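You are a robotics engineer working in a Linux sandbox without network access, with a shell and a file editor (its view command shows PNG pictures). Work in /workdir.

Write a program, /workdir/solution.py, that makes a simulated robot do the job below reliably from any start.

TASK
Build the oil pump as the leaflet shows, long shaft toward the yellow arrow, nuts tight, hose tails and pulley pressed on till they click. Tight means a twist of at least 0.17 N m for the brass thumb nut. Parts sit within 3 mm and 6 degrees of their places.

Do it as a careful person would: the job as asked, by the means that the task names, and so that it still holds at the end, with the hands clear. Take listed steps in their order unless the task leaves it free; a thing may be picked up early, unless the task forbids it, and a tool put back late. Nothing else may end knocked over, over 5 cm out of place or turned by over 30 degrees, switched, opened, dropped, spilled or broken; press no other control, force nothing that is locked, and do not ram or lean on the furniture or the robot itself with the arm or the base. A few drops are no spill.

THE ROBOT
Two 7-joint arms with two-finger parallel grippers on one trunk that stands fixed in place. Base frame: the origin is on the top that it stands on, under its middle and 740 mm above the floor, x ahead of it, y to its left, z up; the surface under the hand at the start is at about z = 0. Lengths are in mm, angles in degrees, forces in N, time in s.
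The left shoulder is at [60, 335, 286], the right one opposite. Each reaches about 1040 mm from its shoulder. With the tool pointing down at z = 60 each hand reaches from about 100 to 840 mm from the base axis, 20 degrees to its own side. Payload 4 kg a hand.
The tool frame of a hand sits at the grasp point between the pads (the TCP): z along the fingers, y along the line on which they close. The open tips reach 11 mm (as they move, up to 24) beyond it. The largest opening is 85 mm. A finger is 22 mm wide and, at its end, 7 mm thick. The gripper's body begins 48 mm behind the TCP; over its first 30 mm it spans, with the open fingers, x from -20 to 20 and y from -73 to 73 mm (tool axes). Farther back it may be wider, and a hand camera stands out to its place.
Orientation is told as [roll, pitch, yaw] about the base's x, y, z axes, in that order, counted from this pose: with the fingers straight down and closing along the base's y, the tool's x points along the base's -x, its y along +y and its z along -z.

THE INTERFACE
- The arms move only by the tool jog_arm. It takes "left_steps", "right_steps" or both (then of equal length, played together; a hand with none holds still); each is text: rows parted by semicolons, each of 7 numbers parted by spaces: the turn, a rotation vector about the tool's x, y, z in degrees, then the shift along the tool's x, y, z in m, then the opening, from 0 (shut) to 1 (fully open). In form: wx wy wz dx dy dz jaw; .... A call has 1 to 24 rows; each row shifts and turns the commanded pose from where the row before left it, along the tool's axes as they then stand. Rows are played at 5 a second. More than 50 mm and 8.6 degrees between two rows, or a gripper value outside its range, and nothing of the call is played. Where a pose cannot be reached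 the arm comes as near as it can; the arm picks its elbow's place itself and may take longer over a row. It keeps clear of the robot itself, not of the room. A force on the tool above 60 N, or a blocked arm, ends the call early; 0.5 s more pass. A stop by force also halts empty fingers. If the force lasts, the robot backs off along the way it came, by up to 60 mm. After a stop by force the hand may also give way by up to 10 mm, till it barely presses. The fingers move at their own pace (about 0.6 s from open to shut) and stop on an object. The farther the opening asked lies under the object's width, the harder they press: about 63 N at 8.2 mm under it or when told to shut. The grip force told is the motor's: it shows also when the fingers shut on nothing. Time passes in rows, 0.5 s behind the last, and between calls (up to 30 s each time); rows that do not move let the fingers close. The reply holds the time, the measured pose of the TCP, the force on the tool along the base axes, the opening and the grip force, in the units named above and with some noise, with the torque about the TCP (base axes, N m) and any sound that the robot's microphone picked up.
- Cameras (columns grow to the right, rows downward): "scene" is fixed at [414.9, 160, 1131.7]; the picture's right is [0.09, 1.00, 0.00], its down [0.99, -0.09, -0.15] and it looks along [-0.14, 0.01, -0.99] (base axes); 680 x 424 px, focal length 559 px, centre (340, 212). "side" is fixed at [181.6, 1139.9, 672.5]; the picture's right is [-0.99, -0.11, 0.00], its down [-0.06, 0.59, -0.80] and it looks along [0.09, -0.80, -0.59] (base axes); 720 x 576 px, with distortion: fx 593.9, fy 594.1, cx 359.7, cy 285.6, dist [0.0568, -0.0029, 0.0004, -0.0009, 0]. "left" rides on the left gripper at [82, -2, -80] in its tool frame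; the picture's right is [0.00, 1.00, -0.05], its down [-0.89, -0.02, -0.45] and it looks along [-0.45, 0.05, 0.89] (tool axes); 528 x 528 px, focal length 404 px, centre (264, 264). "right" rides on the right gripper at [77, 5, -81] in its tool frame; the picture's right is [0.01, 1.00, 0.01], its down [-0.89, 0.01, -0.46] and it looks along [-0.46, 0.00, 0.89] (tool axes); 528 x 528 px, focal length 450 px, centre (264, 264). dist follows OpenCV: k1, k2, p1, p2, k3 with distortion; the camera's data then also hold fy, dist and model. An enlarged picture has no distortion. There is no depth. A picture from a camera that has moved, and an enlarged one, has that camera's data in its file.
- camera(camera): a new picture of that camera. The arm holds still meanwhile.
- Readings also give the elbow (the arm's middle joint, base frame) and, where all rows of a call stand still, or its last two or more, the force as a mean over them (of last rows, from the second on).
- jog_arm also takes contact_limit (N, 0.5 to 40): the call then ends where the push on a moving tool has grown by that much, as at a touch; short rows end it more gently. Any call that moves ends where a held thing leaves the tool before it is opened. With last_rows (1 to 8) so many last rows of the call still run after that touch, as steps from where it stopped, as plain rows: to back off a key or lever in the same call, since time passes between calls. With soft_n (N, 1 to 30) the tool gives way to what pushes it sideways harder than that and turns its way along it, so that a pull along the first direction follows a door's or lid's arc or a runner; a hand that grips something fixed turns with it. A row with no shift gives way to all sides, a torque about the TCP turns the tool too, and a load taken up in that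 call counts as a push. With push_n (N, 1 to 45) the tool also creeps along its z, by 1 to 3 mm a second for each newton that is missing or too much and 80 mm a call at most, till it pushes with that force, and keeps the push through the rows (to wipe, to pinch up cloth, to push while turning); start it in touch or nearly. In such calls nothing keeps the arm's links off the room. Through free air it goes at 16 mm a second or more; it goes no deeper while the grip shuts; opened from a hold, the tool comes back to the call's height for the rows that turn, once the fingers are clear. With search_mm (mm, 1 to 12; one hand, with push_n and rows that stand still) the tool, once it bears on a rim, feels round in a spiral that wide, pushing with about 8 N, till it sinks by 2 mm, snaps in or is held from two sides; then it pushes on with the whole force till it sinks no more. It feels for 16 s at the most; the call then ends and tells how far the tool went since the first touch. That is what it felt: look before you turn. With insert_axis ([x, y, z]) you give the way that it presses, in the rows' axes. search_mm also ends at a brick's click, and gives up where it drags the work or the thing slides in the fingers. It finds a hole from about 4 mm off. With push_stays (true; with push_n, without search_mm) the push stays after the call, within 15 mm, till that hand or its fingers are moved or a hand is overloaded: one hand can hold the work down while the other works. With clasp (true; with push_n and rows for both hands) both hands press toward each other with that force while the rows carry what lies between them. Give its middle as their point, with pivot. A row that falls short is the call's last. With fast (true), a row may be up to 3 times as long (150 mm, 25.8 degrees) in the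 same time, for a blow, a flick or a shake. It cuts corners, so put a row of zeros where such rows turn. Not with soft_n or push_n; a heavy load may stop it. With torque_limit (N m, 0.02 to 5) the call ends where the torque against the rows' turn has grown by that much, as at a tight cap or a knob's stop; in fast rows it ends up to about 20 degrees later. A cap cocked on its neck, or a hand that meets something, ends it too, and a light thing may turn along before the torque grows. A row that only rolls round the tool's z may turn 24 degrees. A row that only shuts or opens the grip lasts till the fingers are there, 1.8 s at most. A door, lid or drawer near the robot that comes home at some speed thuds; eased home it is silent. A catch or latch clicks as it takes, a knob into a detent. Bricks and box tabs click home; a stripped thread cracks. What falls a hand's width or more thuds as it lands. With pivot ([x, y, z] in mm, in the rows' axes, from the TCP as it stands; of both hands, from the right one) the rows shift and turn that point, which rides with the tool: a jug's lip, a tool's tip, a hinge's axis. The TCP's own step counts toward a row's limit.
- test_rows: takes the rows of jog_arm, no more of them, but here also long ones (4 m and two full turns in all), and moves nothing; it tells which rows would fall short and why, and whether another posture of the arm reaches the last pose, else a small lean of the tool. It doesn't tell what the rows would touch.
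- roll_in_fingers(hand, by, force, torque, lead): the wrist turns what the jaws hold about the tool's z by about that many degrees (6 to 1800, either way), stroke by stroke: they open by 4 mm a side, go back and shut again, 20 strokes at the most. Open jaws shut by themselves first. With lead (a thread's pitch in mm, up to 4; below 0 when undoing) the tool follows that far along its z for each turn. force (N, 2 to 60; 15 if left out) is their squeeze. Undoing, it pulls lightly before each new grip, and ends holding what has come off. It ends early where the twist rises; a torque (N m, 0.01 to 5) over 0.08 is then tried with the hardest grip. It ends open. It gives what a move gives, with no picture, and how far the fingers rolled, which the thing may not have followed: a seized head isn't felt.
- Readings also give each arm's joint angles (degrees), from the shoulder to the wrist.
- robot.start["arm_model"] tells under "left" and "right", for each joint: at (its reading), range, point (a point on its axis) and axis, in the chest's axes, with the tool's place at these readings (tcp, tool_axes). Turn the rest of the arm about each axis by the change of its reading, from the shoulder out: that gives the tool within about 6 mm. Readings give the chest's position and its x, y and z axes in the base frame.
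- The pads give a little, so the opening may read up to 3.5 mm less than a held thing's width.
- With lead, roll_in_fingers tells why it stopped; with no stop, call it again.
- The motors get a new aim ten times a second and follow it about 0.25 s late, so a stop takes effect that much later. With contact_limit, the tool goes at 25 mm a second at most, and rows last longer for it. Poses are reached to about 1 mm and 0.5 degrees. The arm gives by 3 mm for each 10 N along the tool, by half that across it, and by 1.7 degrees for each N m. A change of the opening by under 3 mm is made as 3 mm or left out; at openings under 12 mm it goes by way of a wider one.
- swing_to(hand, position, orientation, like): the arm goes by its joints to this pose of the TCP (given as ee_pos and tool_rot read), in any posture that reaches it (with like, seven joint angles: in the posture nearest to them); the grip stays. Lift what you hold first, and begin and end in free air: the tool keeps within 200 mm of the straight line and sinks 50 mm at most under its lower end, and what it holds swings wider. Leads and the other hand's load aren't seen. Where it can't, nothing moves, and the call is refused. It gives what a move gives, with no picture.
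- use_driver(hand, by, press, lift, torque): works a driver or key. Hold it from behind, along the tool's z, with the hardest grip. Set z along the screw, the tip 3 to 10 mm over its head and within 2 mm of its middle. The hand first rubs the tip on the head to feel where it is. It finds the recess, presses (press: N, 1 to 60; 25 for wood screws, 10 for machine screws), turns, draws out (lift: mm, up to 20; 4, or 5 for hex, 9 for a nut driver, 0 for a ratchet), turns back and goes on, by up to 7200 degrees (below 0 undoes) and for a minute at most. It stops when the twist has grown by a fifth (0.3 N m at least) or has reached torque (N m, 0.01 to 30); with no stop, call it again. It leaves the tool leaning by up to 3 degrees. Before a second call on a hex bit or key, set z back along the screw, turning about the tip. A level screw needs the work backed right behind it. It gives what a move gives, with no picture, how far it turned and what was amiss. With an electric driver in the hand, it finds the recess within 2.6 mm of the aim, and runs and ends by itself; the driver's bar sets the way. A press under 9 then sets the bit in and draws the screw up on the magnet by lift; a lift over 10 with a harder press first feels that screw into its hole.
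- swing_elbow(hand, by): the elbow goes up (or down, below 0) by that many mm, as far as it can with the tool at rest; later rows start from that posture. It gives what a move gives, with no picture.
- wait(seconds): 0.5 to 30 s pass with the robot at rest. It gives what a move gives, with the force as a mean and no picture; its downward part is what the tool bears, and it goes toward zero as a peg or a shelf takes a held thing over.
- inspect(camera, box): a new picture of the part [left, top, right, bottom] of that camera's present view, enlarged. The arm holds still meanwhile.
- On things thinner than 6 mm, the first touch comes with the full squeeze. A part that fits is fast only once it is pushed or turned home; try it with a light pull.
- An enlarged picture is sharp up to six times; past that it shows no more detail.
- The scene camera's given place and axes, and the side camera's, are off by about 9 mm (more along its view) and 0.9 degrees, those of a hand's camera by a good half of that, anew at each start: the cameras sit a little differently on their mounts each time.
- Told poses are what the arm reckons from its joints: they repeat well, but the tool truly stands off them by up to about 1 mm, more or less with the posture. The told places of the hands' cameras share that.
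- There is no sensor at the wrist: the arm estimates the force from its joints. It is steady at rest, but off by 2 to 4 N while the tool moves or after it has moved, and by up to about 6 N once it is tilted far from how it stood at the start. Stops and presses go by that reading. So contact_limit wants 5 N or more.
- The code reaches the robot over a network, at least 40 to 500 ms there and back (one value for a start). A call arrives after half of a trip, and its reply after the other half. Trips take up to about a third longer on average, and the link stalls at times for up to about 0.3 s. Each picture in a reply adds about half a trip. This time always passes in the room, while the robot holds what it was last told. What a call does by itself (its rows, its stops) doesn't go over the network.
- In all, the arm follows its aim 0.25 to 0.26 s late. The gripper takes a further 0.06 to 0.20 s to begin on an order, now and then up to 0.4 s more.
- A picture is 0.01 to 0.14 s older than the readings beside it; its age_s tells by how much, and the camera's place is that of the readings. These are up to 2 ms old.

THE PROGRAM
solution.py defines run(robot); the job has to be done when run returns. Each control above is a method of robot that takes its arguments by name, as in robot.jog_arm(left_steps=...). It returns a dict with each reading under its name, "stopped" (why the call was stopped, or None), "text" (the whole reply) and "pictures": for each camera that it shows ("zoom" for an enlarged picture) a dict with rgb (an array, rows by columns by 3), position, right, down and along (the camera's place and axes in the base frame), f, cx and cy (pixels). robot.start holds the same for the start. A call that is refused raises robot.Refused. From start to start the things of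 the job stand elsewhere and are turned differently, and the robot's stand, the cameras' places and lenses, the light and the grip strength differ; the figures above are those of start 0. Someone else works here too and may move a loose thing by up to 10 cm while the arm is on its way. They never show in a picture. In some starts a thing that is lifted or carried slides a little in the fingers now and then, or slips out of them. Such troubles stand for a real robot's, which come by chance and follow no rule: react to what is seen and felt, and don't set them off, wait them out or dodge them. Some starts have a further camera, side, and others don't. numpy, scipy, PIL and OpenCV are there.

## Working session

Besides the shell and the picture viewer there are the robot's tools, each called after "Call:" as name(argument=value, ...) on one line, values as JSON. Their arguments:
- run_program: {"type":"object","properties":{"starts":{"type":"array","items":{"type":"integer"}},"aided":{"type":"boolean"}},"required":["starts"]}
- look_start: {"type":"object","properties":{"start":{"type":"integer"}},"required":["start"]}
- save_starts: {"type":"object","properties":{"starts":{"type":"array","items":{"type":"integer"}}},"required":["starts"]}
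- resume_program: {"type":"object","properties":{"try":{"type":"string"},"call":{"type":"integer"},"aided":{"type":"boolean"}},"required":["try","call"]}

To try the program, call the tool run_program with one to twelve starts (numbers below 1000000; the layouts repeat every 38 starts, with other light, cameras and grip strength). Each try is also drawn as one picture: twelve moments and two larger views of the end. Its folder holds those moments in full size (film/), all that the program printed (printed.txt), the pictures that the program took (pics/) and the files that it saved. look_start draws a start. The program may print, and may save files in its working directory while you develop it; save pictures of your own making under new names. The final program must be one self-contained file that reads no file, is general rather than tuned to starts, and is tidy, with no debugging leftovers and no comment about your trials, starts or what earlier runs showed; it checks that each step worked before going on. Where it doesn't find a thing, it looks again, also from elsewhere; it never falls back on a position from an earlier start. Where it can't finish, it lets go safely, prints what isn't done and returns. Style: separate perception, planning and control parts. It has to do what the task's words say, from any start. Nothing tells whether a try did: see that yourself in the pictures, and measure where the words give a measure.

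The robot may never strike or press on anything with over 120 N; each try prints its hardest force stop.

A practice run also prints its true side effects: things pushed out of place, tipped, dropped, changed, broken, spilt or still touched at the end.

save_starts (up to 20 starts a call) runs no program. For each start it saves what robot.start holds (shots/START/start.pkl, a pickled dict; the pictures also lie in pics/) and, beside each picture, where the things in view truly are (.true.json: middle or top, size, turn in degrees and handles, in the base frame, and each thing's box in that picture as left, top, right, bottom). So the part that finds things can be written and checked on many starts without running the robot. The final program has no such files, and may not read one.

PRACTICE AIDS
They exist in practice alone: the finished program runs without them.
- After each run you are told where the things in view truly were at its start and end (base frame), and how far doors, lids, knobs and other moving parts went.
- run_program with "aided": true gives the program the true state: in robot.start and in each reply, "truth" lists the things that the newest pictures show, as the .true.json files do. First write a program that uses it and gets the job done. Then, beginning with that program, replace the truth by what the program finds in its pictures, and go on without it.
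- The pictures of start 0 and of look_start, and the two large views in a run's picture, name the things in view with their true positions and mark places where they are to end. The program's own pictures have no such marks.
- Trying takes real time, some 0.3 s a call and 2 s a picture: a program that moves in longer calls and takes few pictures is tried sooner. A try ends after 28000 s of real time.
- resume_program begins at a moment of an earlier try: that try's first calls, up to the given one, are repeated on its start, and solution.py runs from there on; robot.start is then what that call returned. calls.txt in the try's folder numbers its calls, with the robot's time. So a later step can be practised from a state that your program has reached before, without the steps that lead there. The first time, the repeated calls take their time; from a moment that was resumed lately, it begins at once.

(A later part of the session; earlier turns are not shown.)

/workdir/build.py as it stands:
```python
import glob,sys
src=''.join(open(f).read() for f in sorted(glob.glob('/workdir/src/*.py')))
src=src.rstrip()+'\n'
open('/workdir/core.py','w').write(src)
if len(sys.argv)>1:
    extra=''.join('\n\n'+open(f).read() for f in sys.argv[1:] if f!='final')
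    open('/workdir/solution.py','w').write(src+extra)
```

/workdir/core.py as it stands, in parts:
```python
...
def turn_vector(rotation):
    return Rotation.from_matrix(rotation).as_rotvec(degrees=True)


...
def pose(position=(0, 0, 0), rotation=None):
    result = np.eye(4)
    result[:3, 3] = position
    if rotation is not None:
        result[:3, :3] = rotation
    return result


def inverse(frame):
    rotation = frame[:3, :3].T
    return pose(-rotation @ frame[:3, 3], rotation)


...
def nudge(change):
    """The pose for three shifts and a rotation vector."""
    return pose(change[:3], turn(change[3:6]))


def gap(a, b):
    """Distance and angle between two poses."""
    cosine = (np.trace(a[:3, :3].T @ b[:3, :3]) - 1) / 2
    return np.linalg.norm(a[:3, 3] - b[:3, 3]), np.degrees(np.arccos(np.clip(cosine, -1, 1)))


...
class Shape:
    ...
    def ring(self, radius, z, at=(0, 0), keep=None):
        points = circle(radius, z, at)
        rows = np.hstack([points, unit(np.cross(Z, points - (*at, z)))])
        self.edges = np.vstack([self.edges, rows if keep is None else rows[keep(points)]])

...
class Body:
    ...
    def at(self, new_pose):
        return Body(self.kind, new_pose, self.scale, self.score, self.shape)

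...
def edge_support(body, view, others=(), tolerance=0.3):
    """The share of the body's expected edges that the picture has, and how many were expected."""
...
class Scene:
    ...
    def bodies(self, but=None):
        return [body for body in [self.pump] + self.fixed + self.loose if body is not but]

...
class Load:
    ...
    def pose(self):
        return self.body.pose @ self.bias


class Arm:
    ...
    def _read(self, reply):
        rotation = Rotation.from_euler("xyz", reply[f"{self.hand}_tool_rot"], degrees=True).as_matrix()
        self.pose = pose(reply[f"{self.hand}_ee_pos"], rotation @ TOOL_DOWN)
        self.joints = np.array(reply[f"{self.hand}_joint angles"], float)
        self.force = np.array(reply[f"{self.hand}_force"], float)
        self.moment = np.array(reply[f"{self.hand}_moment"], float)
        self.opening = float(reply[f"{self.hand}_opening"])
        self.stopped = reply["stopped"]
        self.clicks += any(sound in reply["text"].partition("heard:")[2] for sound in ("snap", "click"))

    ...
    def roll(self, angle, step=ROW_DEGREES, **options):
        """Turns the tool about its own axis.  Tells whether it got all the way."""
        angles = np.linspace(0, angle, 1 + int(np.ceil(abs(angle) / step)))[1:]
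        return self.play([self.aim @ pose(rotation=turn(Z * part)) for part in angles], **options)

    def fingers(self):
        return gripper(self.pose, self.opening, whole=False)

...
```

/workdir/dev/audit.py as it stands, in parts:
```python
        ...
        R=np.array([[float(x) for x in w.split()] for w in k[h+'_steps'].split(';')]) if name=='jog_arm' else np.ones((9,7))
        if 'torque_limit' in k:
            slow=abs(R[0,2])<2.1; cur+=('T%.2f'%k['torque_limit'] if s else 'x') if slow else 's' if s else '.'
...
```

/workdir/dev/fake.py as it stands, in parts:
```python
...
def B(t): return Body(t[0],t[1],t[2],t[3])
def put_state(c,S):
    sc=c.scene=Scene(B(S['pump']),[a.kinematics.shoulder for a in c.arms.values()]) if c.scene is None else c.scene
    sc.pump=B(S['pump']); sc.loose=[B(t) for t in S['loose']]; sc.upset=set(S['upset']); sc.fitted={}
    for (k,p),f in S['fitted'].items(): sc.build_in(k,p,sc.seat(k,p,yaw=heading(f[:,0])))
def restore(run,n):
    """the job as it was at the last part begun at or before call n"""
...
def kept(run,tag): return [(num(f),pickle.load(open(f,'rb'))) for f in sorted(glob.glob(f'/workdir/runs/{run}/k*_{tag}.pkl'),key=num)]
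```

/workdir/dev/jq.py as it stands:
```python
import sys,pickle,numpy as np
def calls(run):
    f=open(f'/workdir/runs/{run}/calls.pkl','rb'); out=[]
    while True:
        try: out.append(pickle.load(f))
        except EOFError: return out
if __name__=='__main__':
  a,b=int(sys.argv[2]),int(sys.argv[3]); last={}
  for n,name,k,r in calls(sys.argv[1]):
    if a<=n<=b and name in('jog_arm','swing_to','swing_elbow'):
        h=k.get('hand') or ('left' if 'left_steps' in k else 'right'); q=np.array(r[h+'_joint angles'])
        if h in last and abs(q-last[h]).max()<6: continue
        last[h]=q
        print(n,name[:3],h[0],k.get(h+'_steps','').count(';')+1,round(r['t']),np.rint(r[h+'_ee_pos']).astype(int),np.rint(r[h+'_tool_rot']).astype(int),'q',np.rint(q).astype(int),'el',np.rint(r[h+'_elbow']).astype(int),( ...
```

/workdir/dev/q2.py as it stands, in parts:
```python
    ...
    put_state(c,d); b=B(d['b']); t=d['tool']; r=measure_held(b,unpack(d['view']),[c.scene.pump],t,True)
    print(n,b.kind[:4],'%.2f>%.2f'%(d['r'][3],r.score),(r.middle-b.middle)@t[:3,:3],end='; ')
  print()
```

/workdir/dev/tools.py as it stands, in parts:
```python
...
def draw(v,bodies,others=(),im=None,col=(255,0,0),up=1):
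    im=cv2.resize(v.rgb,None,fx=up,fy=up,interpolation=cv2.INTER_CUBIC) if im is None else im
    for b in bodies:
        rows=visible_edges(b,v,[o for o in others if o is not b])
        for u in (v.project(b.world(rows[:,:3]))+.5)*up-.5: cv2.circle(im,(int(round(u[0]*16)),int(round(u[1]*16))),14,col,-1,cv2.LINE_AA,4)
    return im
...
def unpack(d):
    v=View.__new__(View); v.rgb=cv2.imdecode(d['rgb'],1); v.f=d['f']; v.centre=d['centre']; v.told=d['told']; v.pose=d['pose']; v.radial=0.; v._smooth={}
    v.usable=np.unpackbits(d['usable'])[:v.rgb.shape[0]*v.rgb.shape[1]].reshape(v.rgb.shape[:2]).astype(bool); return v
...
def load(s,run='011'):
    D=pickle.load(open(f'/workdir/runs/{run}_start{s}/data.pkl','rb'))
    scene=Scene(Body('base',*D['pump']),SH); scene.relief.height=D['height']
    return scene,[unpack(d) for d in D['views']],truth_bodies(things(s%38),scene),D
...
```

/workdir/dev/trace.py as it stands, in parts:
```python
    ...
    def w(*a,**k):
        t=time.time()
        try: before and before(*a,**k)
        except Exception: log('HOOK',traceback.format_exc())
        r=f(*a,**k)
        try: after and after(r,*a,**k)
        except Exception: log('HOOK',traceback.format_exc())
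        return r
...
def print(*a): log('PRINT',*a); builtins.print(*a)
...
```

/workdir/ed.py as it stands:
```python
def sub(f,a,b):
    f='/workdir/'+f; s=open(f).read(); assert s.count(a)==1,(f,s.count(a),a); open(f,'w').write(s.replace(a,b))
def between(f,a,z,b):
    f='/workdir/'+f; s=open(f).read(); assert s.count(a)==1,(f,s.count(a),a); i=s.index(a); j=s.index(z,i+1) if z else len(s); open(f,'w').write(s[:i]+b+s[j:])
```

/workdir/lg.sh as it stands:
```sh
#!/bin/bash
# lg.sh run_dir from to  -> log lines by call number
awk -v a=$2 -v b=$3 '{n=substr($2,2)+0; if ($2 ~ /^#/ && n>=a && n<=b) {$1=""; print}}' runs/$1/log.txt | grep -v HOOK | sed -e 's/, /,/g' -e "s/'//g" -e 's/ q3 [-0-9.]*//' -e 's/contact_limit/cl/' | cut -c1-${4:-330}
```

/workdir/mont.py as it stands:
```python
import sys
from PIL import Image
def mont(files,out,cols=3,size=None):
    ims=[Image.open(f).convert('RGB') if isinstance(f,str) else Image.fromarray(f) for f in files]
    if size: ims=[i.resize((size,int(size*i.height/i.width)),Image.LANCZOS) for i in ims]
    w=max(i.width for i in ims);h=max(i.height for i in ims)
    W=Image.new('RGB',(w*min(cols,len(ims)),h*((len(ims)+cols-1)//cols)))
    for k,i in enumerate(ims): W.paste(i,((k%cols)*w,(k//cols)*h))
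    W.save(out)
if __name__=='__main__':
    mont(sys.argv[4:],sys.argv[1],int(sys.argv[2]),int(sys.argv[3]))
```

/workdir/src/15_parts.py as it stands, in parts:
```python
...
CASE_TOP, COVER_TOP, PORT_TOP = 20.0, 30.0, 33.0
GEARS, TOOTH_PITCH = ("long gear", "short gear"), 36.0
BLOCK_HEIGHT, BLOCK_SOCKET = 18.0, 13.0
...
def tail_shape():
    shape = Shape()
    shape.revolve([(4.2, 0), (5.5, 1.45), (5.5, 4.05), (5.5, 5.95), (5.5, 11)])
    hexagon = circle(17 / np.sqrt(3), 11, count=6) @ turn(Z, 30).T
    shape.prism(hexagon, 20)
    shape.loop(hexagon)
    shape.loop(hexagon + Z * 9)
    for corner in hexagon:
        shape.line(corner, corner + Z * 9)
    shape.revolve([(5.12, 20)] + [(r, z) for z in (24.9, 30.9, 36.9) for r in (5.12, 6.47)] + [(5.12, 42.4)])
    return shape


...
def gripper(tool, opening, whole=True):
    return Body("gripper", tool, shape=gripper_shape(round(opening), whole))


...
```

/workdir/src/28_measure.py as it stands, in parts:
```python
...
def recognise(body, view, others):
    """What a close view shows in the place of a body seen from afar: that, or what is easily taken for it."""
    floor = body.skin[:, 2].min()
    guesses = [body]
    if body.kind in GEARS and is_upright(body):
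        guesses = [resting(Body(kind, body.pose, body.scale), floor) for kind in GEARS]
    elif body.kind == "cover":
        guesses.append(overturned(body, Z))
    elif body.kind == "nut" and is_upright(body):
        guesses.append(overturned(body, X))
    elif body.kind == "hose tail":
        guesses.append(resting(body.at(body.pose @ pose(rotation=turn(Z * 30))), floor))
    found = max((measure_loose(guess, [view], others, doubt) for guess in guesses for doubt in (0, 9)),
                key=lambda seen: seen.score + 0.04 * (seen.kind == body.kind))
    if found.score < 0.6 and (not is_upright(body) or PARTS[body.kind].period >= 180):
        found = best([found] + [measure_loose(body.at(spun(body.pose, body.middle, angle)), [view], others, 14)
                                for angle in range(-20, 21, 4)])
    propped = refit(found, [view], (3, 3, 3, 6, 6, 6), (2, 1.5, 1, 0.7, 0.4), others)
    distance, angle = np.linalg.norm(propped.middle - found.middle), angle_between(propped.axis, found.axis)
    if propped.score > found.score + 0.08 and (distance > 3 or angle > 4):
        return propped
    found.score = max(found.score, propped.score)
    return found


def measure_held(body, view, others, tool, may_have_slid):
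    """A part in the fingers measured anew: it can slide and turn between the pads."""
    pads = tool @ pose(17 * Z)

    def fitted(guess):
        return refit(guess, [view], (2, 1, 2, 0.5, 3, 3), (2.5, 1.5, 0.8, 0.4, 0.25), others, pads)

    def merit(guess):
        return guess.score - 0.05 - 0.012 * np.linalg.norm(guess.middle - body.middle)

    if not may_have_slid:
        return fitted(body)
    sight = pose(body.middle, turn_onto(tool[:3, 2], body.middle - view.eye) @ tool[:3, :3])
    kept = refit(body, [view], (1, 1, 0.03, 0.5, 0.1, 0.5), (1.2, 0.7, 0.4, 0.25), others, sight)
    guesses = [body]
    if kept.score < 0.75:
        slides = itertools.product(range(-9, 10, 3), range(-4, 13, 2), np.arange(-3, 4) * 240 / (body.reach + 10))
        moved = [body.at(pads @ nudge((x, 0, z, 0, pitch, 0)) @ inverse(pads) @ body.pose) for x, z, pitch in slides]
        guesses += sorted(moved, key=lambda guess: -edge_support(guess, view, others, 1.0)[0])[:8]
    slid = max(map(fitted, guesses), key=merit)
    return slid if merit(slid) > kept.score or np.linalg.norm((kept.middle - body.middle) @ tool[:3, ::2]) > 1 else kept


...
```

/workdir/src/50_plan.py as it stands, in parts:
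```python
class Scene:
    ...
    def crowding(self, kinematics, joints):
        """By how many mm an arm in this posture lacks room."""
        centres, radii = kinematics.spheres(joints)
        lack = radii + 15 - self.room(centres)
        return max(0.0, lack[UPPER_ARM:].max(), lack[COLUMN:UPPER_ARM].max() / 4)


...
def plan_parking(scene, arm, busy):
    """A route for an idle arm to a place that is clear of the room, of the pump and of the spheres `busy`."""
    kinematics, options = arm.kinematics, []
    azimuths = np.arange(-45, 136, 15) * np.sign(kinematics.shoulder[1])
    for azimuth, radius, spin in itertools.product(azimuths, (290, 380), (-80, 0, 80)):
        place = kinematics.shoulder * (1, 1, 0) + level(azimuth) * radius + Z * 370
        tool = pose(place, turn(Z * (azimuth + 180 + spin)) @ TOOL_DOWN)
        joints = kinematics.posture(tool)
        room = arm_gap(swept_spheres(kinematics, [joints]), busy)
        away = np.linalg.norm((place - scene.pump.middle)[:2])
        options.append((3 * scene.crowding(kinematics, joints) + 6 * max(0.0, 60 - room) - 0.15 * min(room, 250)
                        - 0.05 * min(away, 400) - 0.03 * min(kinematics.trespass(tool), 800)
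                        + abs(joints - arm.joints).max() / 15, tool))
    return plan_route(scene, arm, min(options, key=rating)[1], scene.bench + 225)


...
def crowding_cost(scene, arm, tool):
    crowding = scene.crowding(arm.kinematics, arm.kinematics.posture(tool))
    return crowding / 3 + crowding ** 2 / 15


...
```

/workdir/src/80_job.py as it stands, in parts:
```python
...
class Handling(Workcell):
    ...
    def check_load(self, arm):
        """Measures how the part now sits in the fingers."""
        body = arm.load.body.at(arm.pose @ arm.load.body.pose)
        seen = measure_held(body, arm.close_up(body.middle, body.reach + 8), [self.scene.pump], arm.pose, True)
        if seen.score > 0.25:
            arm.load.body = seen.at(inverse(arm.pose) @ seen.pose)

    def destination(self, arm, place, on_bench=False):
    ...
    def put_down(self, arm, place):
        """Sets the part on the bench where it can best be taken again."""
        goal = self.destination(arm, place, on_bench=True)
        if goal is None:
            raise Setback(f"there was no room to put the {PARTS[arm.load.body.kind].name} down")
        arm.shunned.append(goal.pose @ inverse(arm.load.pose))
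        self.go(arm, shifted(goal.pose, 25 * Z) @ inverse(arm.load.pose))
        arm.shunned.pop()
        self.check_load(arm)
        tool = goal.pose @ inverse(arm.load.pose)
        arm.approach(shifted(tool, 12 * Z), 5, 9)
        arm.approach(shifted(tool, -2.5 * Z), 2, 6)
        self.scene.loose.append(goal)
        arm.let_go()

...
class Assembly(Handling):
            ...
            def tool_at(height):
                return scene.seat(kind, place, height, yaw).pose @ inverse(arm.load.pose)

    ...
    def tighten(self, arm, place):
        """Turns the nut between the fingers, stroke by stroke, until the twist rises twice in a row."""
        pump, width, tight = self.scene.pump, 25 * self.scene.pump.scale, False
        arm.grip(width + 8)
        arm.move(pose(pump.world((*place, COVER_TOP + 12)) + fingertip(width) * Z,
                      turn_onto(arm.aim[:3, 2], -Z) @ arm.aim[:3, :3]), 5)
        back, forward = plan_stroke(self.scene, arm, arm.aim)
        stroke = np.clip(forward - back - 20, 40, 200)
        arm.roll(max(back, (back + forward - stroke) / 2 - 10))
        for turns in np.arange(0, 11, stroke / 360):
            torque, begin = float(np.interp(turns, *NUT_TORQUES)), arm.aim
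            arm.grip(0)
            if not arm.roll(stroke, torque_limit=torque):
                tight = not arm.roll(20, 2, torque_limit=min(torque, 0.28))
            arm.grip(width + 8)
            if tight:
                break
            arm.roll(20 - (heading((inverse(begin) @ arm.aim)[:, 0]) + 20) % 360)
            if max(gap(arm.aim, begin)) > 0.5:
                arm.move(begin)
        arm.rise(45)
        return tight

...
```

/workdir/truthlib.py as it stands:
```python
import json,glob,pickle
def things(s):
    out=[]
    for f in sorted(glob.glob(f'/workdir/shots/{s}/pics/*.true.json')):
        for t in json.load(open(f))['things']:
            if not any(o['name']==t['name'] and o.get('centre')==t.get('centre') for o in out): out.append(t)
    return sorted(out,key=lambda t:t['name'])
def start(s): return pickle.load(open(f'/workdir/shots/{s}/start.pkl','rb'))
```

```bash
cd /workdir && export OMP_NUM_THREADS=1 && ./lg.sh 018_start34 574 610 170 | grep -v -e found | cut -c1-170
```

```text
 #574 jog_ r 1 t 1418.6 [542.9,-257.4,19.0] [0.0,5.7,120.0] F [0.0,-0.3,0.7] M [0.0,0.2,0.13] o 12.0 41.7
 #575 jog_ r 1 t 1420.0 [542.8,-257.4,18.9] [0.0,5.7,120.0] F [0.2,-0.2,0.2] M [-0.02,0.17,0.15] o 20.3 0.1
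 #576 jog_ r 4 t 1421.7 [543.0,-256.9,64.2] [0.0,5.7,120.0] F [-0.2,-0.6,-2.1] M [0.0,0.06,0.14] o 20.3 0.1
 #576 chosen left cost 85.485 direct True open 26.838 width 12.838 tilt 51.0 [ 550. -270. -0.17]
 #577 jog_ r 13 t 1426.9 [349.8,-330.0,370.3] [-0.1,-0.1,-180.0] F [1.0,-0.6,-1.3] M [0.06,0.25,0.04] o 20.3 0.1
 #578 jog_ l 19 t 1431.7 [501.4,-186.2,71.3] [0.3,51.0,119.8] F [0.9,-5.3,-3.7] M [0.06,0.02,0.62] o 27.2 0.1
 #579 recognise hose tail -> hose tail [ 0.27 -0.71 0. ] ang 0.675 tilt 96.662 score 0.806
 #580 jog_ l 2 {cl: 12} t 1434.5 [515.5,-211.0,48.7] [0.2,51.6,120.3] F [1.1,-4.8,-4.0] M [0.05,0.15,0.29] o 27.2 0.1
 #581 jog_ l 12 {cl: 9} t 1437.7 [537.3,-248.9,15.0] [0.2,51.6,120.3] F [1.7,-4.2,-4.2] M [-0.08,0.14,0.58] o 27.2 0.1
 #582 jog_ l 1 t 1439.1 [537.1,-248.6,15.0] [0.1,51.6,120.2] F [2.6,-3.7,-3.0] M [-0.09,0.27,0.57] o 12.0 41.8
 #583 held False [ 0.31 0.42 -0.5 ] [ 0.19 -0.05 -0.61] score 0.807
 #584 jog_ l 6 t 1441.6 [536.0,-248.7,39.8] [0.2,51.6,120.2] F [0.3,-4.6,-4.1] M [-0.03,-0.22,0.54] o 12.0 41.9
 #585 jog_ r 10 t 1444.6 [340.8,-404.8,370.2] [0.1,0.0,-115.0] F [0.3,-0.7,-0.5] M [-0.03,0.14,-0.01] o 20.3 0.1
 #586 jog_ l 5 t 1446.6 [536.5,-249.3,201.1] [0.2,51.6,120.2] F [2.2,-6.3,-4.1] M [0.11,0.08,0.49] o 12.0 41.5
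 #588 jog_ l 21 t 1452.4 [507.9,-52.1,123.7] [0.5,-45.1,34.5] F [-0.2,-3.2,-0.7] M [0.42,0.17,0.55] o 12.0 41.9
 #589 held True [-0.26 0.14 -0.17] [-0.01 -0. 0.03] score 0.179
 #590 jog_ l 3 t 1455.7 [507.8,-51.5,109.1] [0.6,-45.1,34.5] F [0.2,-3.1,-1.6] M [0.3,-0.03,0.7] o 12.0 41.7
 #591 pump [-0.07 0.25 1.16] score 0.57
 #592 jog_ l 1 {cl: 10} t 1457.7 [508.0,-51.4,105.7] [0.7,-45.1,34.1] F [-1.7,-0.6,-3.0] M [0.06,-0.36,0.38] o 12.0 42.0
 #593 jog_ l 6 {cl: 8} t 1460.0 [508.2,-52.0,95.5] [0.4,-45.2,34.4] F [0.8,-2.7,-0.8] M [0.31,0.14,0.54] o 12.0 41.5 stopped in row 6 (left hand): the force on the tool c
 #594 jog_ l 2 t 1461.3 [507.7,-52.0,95.0] [0.0,-45.8,34.5] F [1.8,-3.3,4.1] M [0.38,-0.12,0.44] o 12.0 42.1
 #595 jog_ l 2 t 1462.5 [507.1,-52.1,94.4] [-0.3,-46.2,34.6] F [-0.1,-5.2,10.0] M [0.66,-0.34,0.59] o 12.0 42.1
 #596 jog_ l 2 t 1463.7 [505.4,-53.3,92.7] [-0.3,-46.3,34.6] F [-4.3,-4.7,13.2] M [0.57,-0.46,0.54] o 12.0 42.0
 #597 jog_ l 2 t 1465.0 [502.0,-55.6,88.7] [-0.4,-46.2,34.6] F [-7.4,-6.6,14.6] M [0.76,-0.6,0.58] o 12.0 41.8
 #598 jog_ l 2 t 1466.3 [501.1,-55.5,80.0] [-0.3,-45.3,34.1] F [-7.3,-9.1,6.5] M [0.49,-0.78,0.52] o 12.0 41.3
 #599 jog_ l 2 t 1467.5 [501.0,-55.5,80.0] [-0.1,-45.4,33.9] F [-1.6,-2.9,-1.2] M [0.44,-0.51,0.69] o 12.0 41.5
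 #599 lowered True [ 7.23 35.11 10.12]
 #600 jog_ l 1 t 1468.7 [502.5,-58.4,80.2] [-0.5,-45.4,34.1] F [4.6,-5.8,-1.3] M [0.17,-0.08,0.69] o 19.9 0.1
 #601 jog_ l 4 t 1470.3 [501.8,-58.6,124.3] [-0.1,-45.4,33.9] F [-1.2,-1.8,-2.2] M [0.17,-0.27,0.75] o 20.3 0.0
 #602 pump [ 0.34 -0.32 0.2 ] score 0.56
 #602 seated hose tail [ 0. 0.04 -0.51] [-0.2 0.04 19.26] score 0.161
 #603 jog_ l 3 t 1473.0 [501.4,-58.2,187.4] [-0.1,-45.4,33.9] F [-0.5,-0.8,-2.2] M [0.11,-0.1,0.35] o 40.5 0.1
 #604 swin l 1 {position: [520.11,-9.73,187.1],orientation: [-0.0,0.0,-146.44],like: [36.3,41.0,0.0,68.8,0.0,70.2,-69.9]} t 1481.4 [519.9,-9.7,186.7] [-0.1,0.1,-146.4] F 
 #605 jog_ l 3 t 1482.8 [519.7,-9.8,165.0] [-0.1,0.1,-146.5] F [-2.1,-1.6,-1.3] M [0.04,-0.47,0.44] o 40.5 0.0
 #606 pump [0.48 0.16 0.08] score 0.419
 #606 seated hose tail [-0. -0.01 -0.43] [0.1 0.07 0.48] score 0.158
 #607 jog_ l 4 t 1485.7 [522.5,-42.3,144.3] [0.1,0.1,-158.8] F [-0.3,-1.1,-1.4] M [0.3,0.03,0.39] o 0.0 29.0
 #608 jog_ l 1 t 1486.7 [522.4,-42.1,144.4] [0.2,0.1,-158.8] F [-0.6,-1.3,-1.4] M [0.31,-0.01,0.4] o 0.0 28.8
 #609 jog_ l 12 {cl: 8} t 1490.0 [522.3,-41.9,110.6] [0.1,0.0,-158.8] F [-1.9,-2.5,-2.4] M [0.35,-0.21,0.27] o 0.0 29.4
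 #610 jog_ l 4 t 1491.7 [522.3,-42.0,160.9] [0.2,0.1,-158.8] F [-0.6,-1.1,-2.0] M [0.36,-0.18,0.42] o 0.0 27.9
 #610 felt rise -2.599
 #610 PRINT Trying again: the hose tail did not go home.
```

View /workdir/runs/018_start34/film.png

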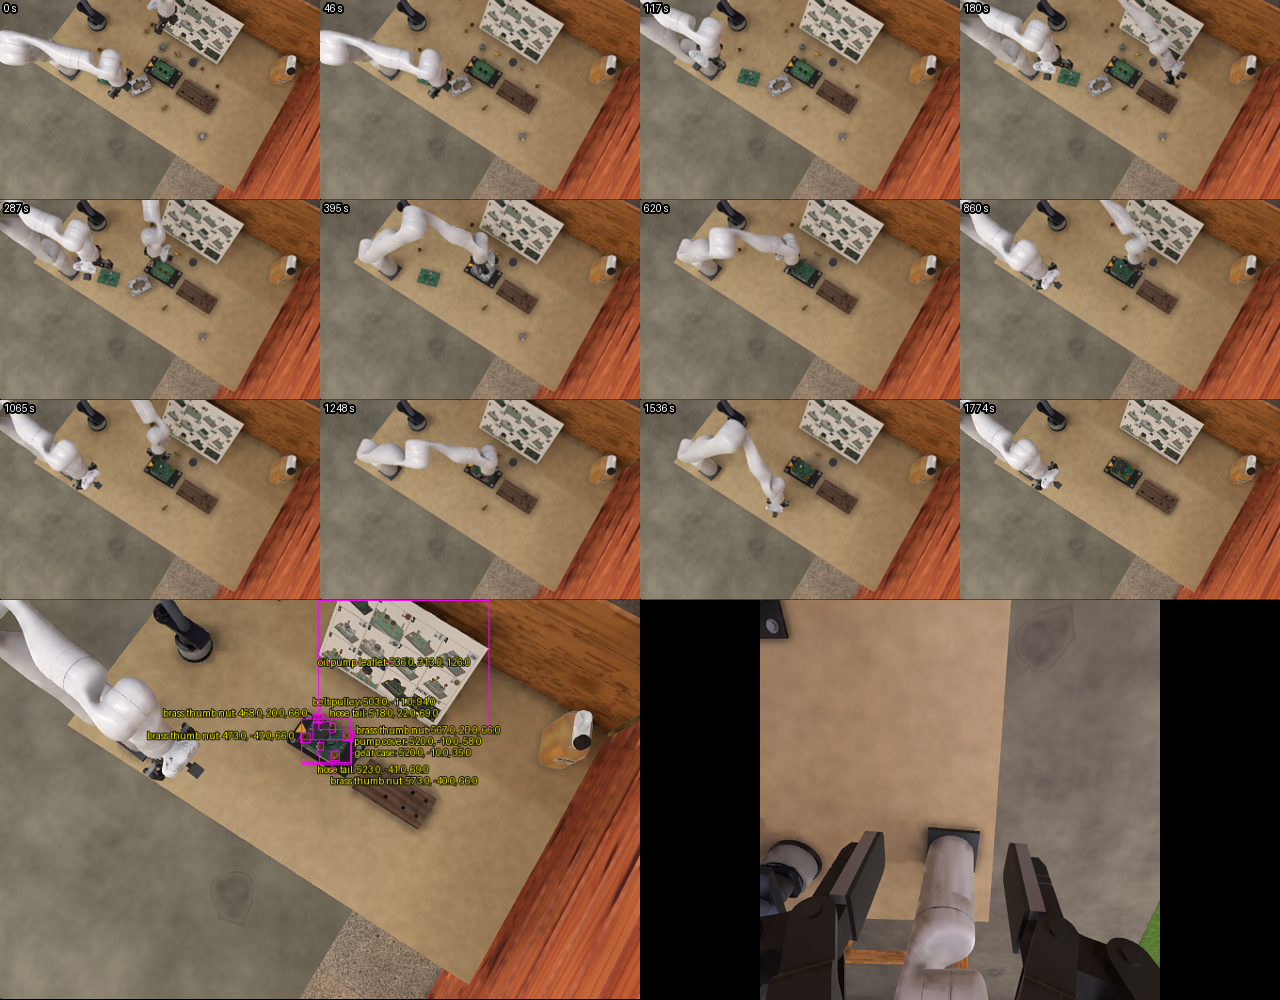

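```bash
cd /workdir && cat > m.py <<'E'
import sys,glob
from mont import mont
from PIL import Image
import numpy as np
fs=[f for a in sys.argv[3:] for f in sorted(glob.glob('runs/'+a))]
print(fs if len(fs)<5 else len(fs))
mont([np.array(Image.open(f).convert('RGB')) for f in fs],'v/a.png',int(sys.argv[1]),int(sys.argv[2]))
E
python3 m.py 3 480 '018_start34/d583*' '018_start34/d589*' '018_start34/d591*'; for r in 018_start34 018_start36; do grep -n 'torque_limit.: 0.28' -B1 -A4 runs/$r/log.txt | grep -A5 -B1 "0.28} .* q3 [-0-9.]*  $" | sed -e 's/^[0-9]*.[0-9]* //' -e 's/ t [0-9.]* \[[^]]*\]//' -e 's/torque_limit/tl/' | cut -c1-170 | grep tl; echo; done
```

```text
['runs/018_start34/d583_hosetail_held.jpg', 'runs/018_start34/d589_hosetail_held.jpg', 'runs/018_start34/d591_pump.jpg']
#371    jog_ l 24 {'tl': 0.42} [-0.2, 0.1, 174.0] F [-0.1, -0.8, 0.8] M [0.14, -0.09, 0.49] o 24.9 41.5 q3 -4.7 stopped in row 15 (left hand): the torque grew by the amou
#372    jog_ l 10 {'tl': 0.28} [-0.2, 0.1, 153.9] F [0.5, -1.9, -1.0] M [0.27, 0.03, 0.23] o 24.9 41.3 q3 -9.6  
#397    jog_ l 24 {'tl': 0.42} [0.2, 0.0, 148.1] F [-0.6, -3.0, 0.0] M [0.43, 0.08, 0.24] o 24.9 41.6 q3 -10.4 stopped in row 17 (left hand): the torque grew by the amoun
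#398    jog_ l 10 {'tl': 0.28} [0.1, -0.1, 129.2] F [0.2, -2.8, -0.9] M [0.5, -0.09, 0.9] o 24.9 41.5 q3 -14.9  
#402    jog_ l 24 {'tl': 0.4118518518518518} [-0.1, -0.2, -78.9] F [0.2, -2.9, 1.2] M [0.28, 0.18, -0.32] o 22.8 42.6 q3 23.0 stopped in row 2 (left hand): the torque gre
#403    jog_ l 10 {'tl': 0.28} [0.0, -0.3, -79.2] F [0.4, -0.8, 0.2] M [0.01, -0.43, 0.23] o 23.2 41.3 q3 22.9 stopped in row 3 (left hand): the torque grew by the amount

#364    jog_ r 24 {'tl': 0.42} [0.1, 0.4, -132.3] F [2.8, -2.0, 1.8] M [1.1, 0.85, -0.36] o 22.8 89.7 q3 13.8 stopped in row 22 (right hand): the torque grew by the amoun
#365    jog_ r 10 {'tl': 0.28} [0.0, 0.6, -151.1] F [2.7, 0.8, 4.8] M [-0.97, 0.38, 0.11] o 22.8 89.3 q3 18.7  
#370    jog_ r 24 {'tl': 0.4118518518518518} [0.3, -0.1, 40.9] F [2.1, -0.4, 0.3] M [0.02, 0.59, -0.6] o 22.8 90.5 q3 -35.5 stopped in row 2 (right hand): the torque grew
```

View /workdir/v/a.png

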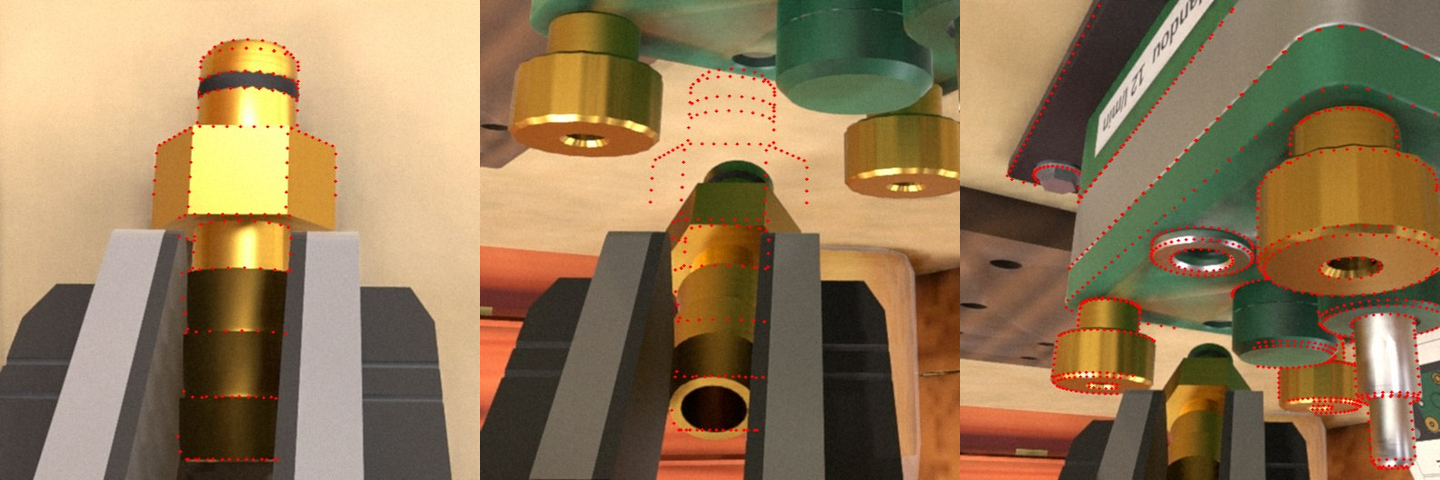

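```bash
cd /workdir && export OMP_NUM_THREADS=1 && grep -h "jog_ . 10 {'torque" runs/01[78]*/log.txt | grep -o 'row [0-9]*' | sort | uniq -c | tr '\n' ' ' && python3 - <<'E'
from ed import *
between('src/28_measure.py','''    guesses = [body]
    if kept.score < 0.75:''','''    return slid if merit''','''    slid = fitted(body)
    for enough, steps in ((0.75, 3), (0.5, 12)):
        if max(kept.score, slid.score - 0.05) < enough:
            pitches = np.arange(-steps, steps + 1) * 240 / (body.reach + 10)
            moved = [body.at(pads @ nudge((x, 0, z, 0, pitch, 0)) @ inverse(pads) @ body.pose)
                     for x, z, pitch in itertools.product(range(-9, 10, 3), range(-4, 13, 2), pitches)]
            likeliest = sorted(moved, key=lambda guess: -edge_support(guess, view, others, 1.0)[0])[:5 + steps]
            slid = max(slid, *map(fitted, likeliest), key=merit)
''')
sub('src/80_job.py','''        """Measures how the part now sits in the fingers."""''','''        """Measures how the part now sits in the fingers.  Tells whether that could be seen."""''')
sub('src/80_job.py','''        if seen.score > 0.25:
            arm.load.body = seen.at(inverse(arm.pose) @ seen.pose)
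''','''        if seen.score > 0.3:
            arm.load.body = seen.at(inverse(arm.pose) @ seen.pose)
        return seen.score > 0.3
''')
sub('src/80_job.py','''            self.check_load(arm)
            if max(gap(tool_at(part.mouth + 22), arm.pose)) < 4 or''','''            if not self.check_load(arm):
                arm.shunned.append(tool_at(part.release))
            elif max(gap(tool_at(part.mouth + 22), arm.pose)) < 4 or''')
sub('src/80_job.py','''                tight = not arm.roll(20, 2, torque_limit=min(torque, 0.28))''','''                tight = not any(arm.roll(12, 2, torque_limit=min(torque, 0.28)) for _ in range(2))''')
sub('src/80_job.py','until the twist rises twice in a row','until the twist rises three times running')
sub('src/50_plan.py','(3 * scene.crowding(kinematics, joints) + 6','(3 * crowding_cost(scene, arm, tool) + 6')
sub('src/50_plan.py','azimuths, (290, 380)','azimuths, (230, 300, 380)')
E
sed -n '/^def measure_held/,/^def measure_seated/p' src/28_measure.py; python3 build.py; cat > dev/q7.py <<'E'
from fake import *
np.set_printoptions(precision=1)
ims=[]
for a in sys.argv[1:]:
  run,n=a.split(':'); c=restore(run,int(n)); d=dict(kept(run,'held'))[int(n)]
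  put_state(c,d); b=B(d['b']); t=d['tool']; v=unpack(d['view']); t0=time.time(); r=measure_held(b,v,[c.scene.pump],t,True)
  print(n,b.kind[:4],'%.2f>%.2f'%(d['r'][3],r.score),(r.middle-b.middle)@t[:3,:3],turn_vector(r.pose[:3,:3]@b.pose[:3,:3].T)@t[:3,:3],round(time.time()-t0,1)); ims.append(draw(v,[r]))
mont(ims,'/workdir/v/a.png',4,380)
E
cd dev; python3 q7.py 018_start34:589 017_start1:696 014_start4:148 017_start1:334
```

```text
      1 row 10      10 row 2      16 row 3       2 row 4       1 row 5 def measure_held(body, view, others, tool, may_have_slid):
    """A part in the fingers measured anew: it can slide and turn between the pads."""
    pads = tool @ pose(17 * Z)

    def fitted(guess):
        return refit(guess, [view], (2, 1, 2, 0.5, 3, 3), (2.5, 1.5, 0.8, 0.4, 0.25), others, pads)

    def merit(guess):
        return guess.score - 0.05 - 0.012 * np.linalg.norm(guess.middle - body.middle)

    if not may_have_slid:
        return fitted(body)
    sight = pose(body.middle, turn_onto(tool[:3, 2], body.middle - view.eye) @ tool[:3, :3])
    kept = refit(body, [view], (1, 1, 0.03, 0.5, 0.1, 0.5), (1.2, 0.7, 0.4, 0.25), others, sight)
    slid = fitted(body)
    for enough, steps in ((0.75, 3), (0.5, 12)):
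        if max(kept.score, slid.score - 0.05) < enough:
            pitches = np.arange(-steps, steps + 1) * 240 / (body.reach + 10)
            moved = [body.at(pads @ nudge((x, 0, z, 0, pitch, 0)) @ inverse(pads) @ body.pose)
                     for x, z, pitch in itertools.product(range(-9, 10, 3), range(-4, 13, 2), pitches)]
            likeliest = sorted(moved, key=lambda guess: -edge_support(guess, view, others, 1.0)[0])[:5 + steps]
            slid = max(slid, *map(fitted, likeliest), key=merit)
    return slid if merit(slid) > kept.score or np.linalg.norm((kept.middle - body.middle) @ tool[:3, ::2]) > 1 else kept


def measure_seated(seat, view, others):
589 hose 0.18>0.73 [-11.9  -0.5   7.5] [ -0.2 -40.1   0.6] 6.6
696 hose 0.44>0.44 [-0.  -0.6 -0.1] [-0. -0.  0.] 4.9
148 dowe 0.60>0.49 [ 0.1 -0.1  0. ] [-0.2 -0.   0. ] 1.9
334 cove 0.52>0.52 [-0.2  0.1 -0.1] [-0.1  0.  -0.2] 3.3
```

View /workdir/v/a.png

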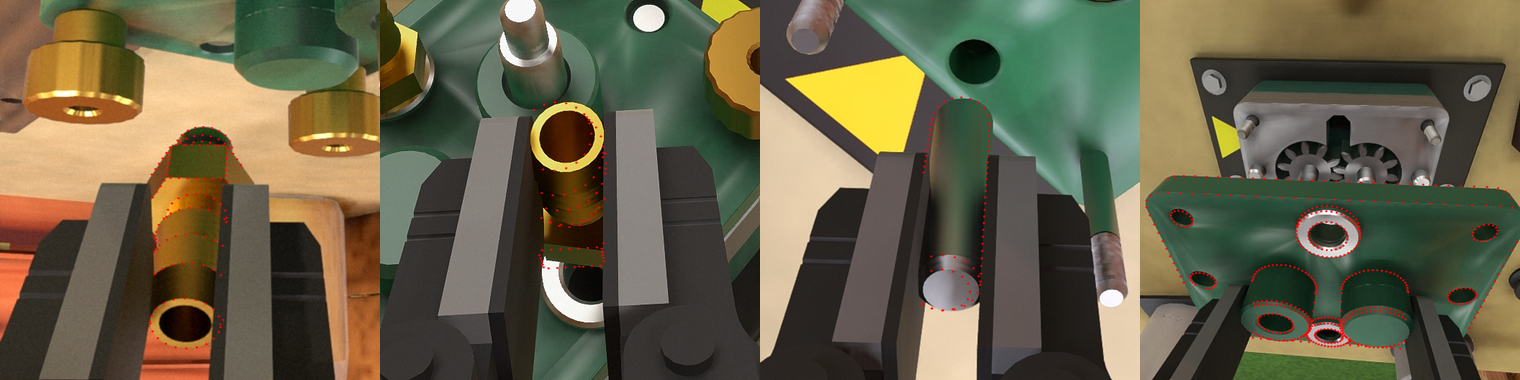

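```bash
cd /workdir && export OMP_NUM_THREADS=1 && python3 - <<'E'
from ed import *
sub('src/15_parts.py','''for r in (5.12, 6.47)] + [(5.12, 42.4)])
''','''for r in (5.12, 6.47)] + [(5.12, 42.4)])
    shape.ring(3.95, 42.4)
''')
E
python3 build.py; cat > dev/q8.py <<'E'
from fake import *
from jq import calls
from multiprocessing import Pool
np.set_printoptions(precision=1,floatmode='fixed')
def one(run):
  c=restore(run,999); C={n:(k,r) for n,_,k,r in calls(run)}; first=None; out=[]
  for n,d in kept(run,'held'):
    k,r=C[n]; h=k['camera']; m=max(i for i in C if i<=n and h+'_opening' in C[i][1]); op=C[m][1][h+'_opening']
    put_state(c,d); t=d['tool']; v=unpack(d['view']); w=copy.copy(v); w.usable=np.ones_like(v.usable); F=gripper(t,op,False)
    if first is None or n-first[0]>9 or d['b'][0]!=first[1].kind:
        b=B(d['b']); o=c.scene.bodies()
        a=measure_held(b,v,o,t,False); b2=measure_held(b,w,o+[F],t,False); first=(n,a.at(inverse(t)@a.pose),b2.at(inverse(t)@b2.pose)); continue
    s='%s %d %s'%(run[-7:],n,d['b'][0][:4])
    for b,vv,o in((first[1],v,[c.scene.pump]),(first[2],w,[c.scene.pump,F])):
        b=b.at(t@b.pose); r=measure_held(b,vv,o,t,True); s+=' | %.2f %.2f %s'%(b.score,r.score,(r.pose[:3,3]-b.pose[:3,3])@t[:3,:3])
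    s+=' diff %s'%(first[2].pose[:3,3]-first[1].pose[:3,3])
    if d['b'][0] in('dowel','hose tail','cover','long gear'): out.append(s)
    first=None
  return '\n'.join(out)
for o in Pool(2).imap(one,sys.argv[1:]): print(o)
E
cd dev; python3 q8.py 017_start1 017_start13 018_start4 018_start36
```

```text
_start1 133 dowe | 0.86 0.82 [ 0.2 -0.2  1.1] | 0.85 0.74 [ 0.3 -0.6  1.9] diff [-1.1  0.2  0.9]
_start1 176 dowe | 0.76 0.79 [0.2 0.1 0.2] | 0.66 0.71 [ 0.3 -0.4  0.2] diff [-0.9  0.4  0.5]
_start1 258 long | 0.69 0.68 [0.5 0.2 0.5] | 0.63 0.70 [0.5 0.2 0.5] diff [ 0.0  0.0 -0.0]
_start1 334 cove | 0.52 0.52 [-0.2  0.2 -0.1] | 0.50 0.51 [-0.2  0.2 -0.1] diff [ 0.0 -0.0 -0.0]
_start1 667 hose | 0.67 0.66 [ 0.3 -0.2  0.2] | 0.65 0.65 [ 0.3 -0.2  0.2] diff [ 0.0  0.0 -0.0]
_start1 696 hose | 0.51 0.65 [-1.7  0.9  2.0] | 0.68 0.67 [ 0.5 -0.1 -0.1] diff [ 0.2  0.0 -0.5]
start13 162 dowe | 0.78 0.79 [ 0.9  0.1 -0.6] | 0.74 0.79 [ 1.2  0.1 -0.9] diff [-0.0  0.0  0.0]
start13 190 dowe | 0.43 0.87 [ 2.2  0.4 -1.5] | 0.42 0.73 [ 2.4  0.4 -1.8] diff [ 0.0  0.0 -0.0]
start13 239 long | 0.55 0.70 [ 0.3 -0.1  0.3] | 0.60 0.66 [ 0.3 -0.2  0.2] diff [-0.0  0.1  0.1]
start13 285 cove | 0.58 0.53 [-0.0  0.1  0.0] | 0.57 0.54 [-0.0  0.1 -0.0] diff [ 0.0 -0.0 -0.0]
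start13 645 hose | 0.72 0.69 [-0.1 -0.3 -0.1] | 0.71 0.73 [-0.0 -0.2 -0.0] diff [-0.0 -0.0 -0.0]
start13 682 hose | 0.73 0.76 [-0.2  0.0 -0.2] | 0.68 0.71 [-0.2  0.0 -0.2] diff [ 0.0  0.0 -0.0]
start13 706 hose | 0.79 0.78 [0.2 0.3 0.1] | 0.77 0.75 [0.2 0.3 0.1] diff [ 0.0  0.0 -0.0]
_start4 125 dowe | 0.46 0.70 [ 2.4  0.4 -3.1] | 0.65 0.68 [ 2.4  0.1 -2.2] diff [-1.0  0.5  0.8]
_start4 164 dowe | 0.75 0.56 [ 0.0 -0.5 -0.0] | 0.74 0.50 [ 0.0 -0.1  0.0] diff [-1.5  0.2  1.1]
_start4 218 long | 0.64 0.66 [-0.1  0.4 -0.1] | 0.64 0.64 [-0.1  0.4 -0.1] diff [0.0 0.0 0.0]
_start4 254 cove | 0.57 0.59 [-0.4  0.1  0.1] | 0.57 0.58 [-0.4  0.1  0.1] diff [ 0.0 -0.0 -0.0]
_start4 561 hose | 0.69 0.70 [-0.3 -0.4 -0.2] | 0.67 0.68 [-0.3 -0.4 -0.2] diff [ 0.0  0.0 -0.0]
_start4 583 hose | 0.70 0.77 [-0.1  0.4 -0.1] | 0.69 0.75 [-0.1  0.4 -0.1] diff [ 0.0  0.0 -0.0]
_start4 618 hose | 0.73 0.70 [0.0 0.2 0.0] | 0.74 0.70 [0.0 0.2 0.0] diff [ 0.0 -0.0 -0.0]
start36 132 dowe | 0.65 0.67 [ 1.0  0.2 -0.3] | 0.63 0.47 [0.1 0.2 0.1] diff [-0.1 -0.4  0.2]
start36 164 dowe | 0.54 0.72 [ 2.1 -0.1 -0.7] | 0.57 0.58 [ 2.3  0.4 -0.5] diff [-0.5 -0.5  0.3]
start36 234 long | 0.80 0.73 [-0.2 -0.3 -0.1] | 0.80 0.74 [-0.2 -0.3 -0.1] diff [ 0.0 -0.0  0.1]
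start36 284 cove | 0.53 0.52 [-0.1 -0.1 -0.1] | 0.52 0.52 [-0.1 -0.1 -0.1] diff [-0.0 -0.1  0.1]
start36 643 hose | 0.83 0.86 [-0.5  0.1 -0.4] | 0.80 0.83 [-0.5  0.1 -0.4] diff [ 0.0 -0.0 -0.0]
start36 660 hose | 0.70 0.67 [-0.1  0.2 -0.1] | 0.69 0.66 [-0.1  0.2 -0.1] diff [0.0 0.0 0.0]
start36 683 hose | 0.74 0.76 [ 0.7 -0.4  0.5] | 0.73 0.76 [ 0.7 -0.4  0.5] diff [-0.0  0.0  0.0]
start36 698 hose | 0.74 0.72 [0.1 0.0 0.1] | 0.73 0.71 [0.1 0.0 0.1] diff [ 0.0  0.0 -0.0]
```

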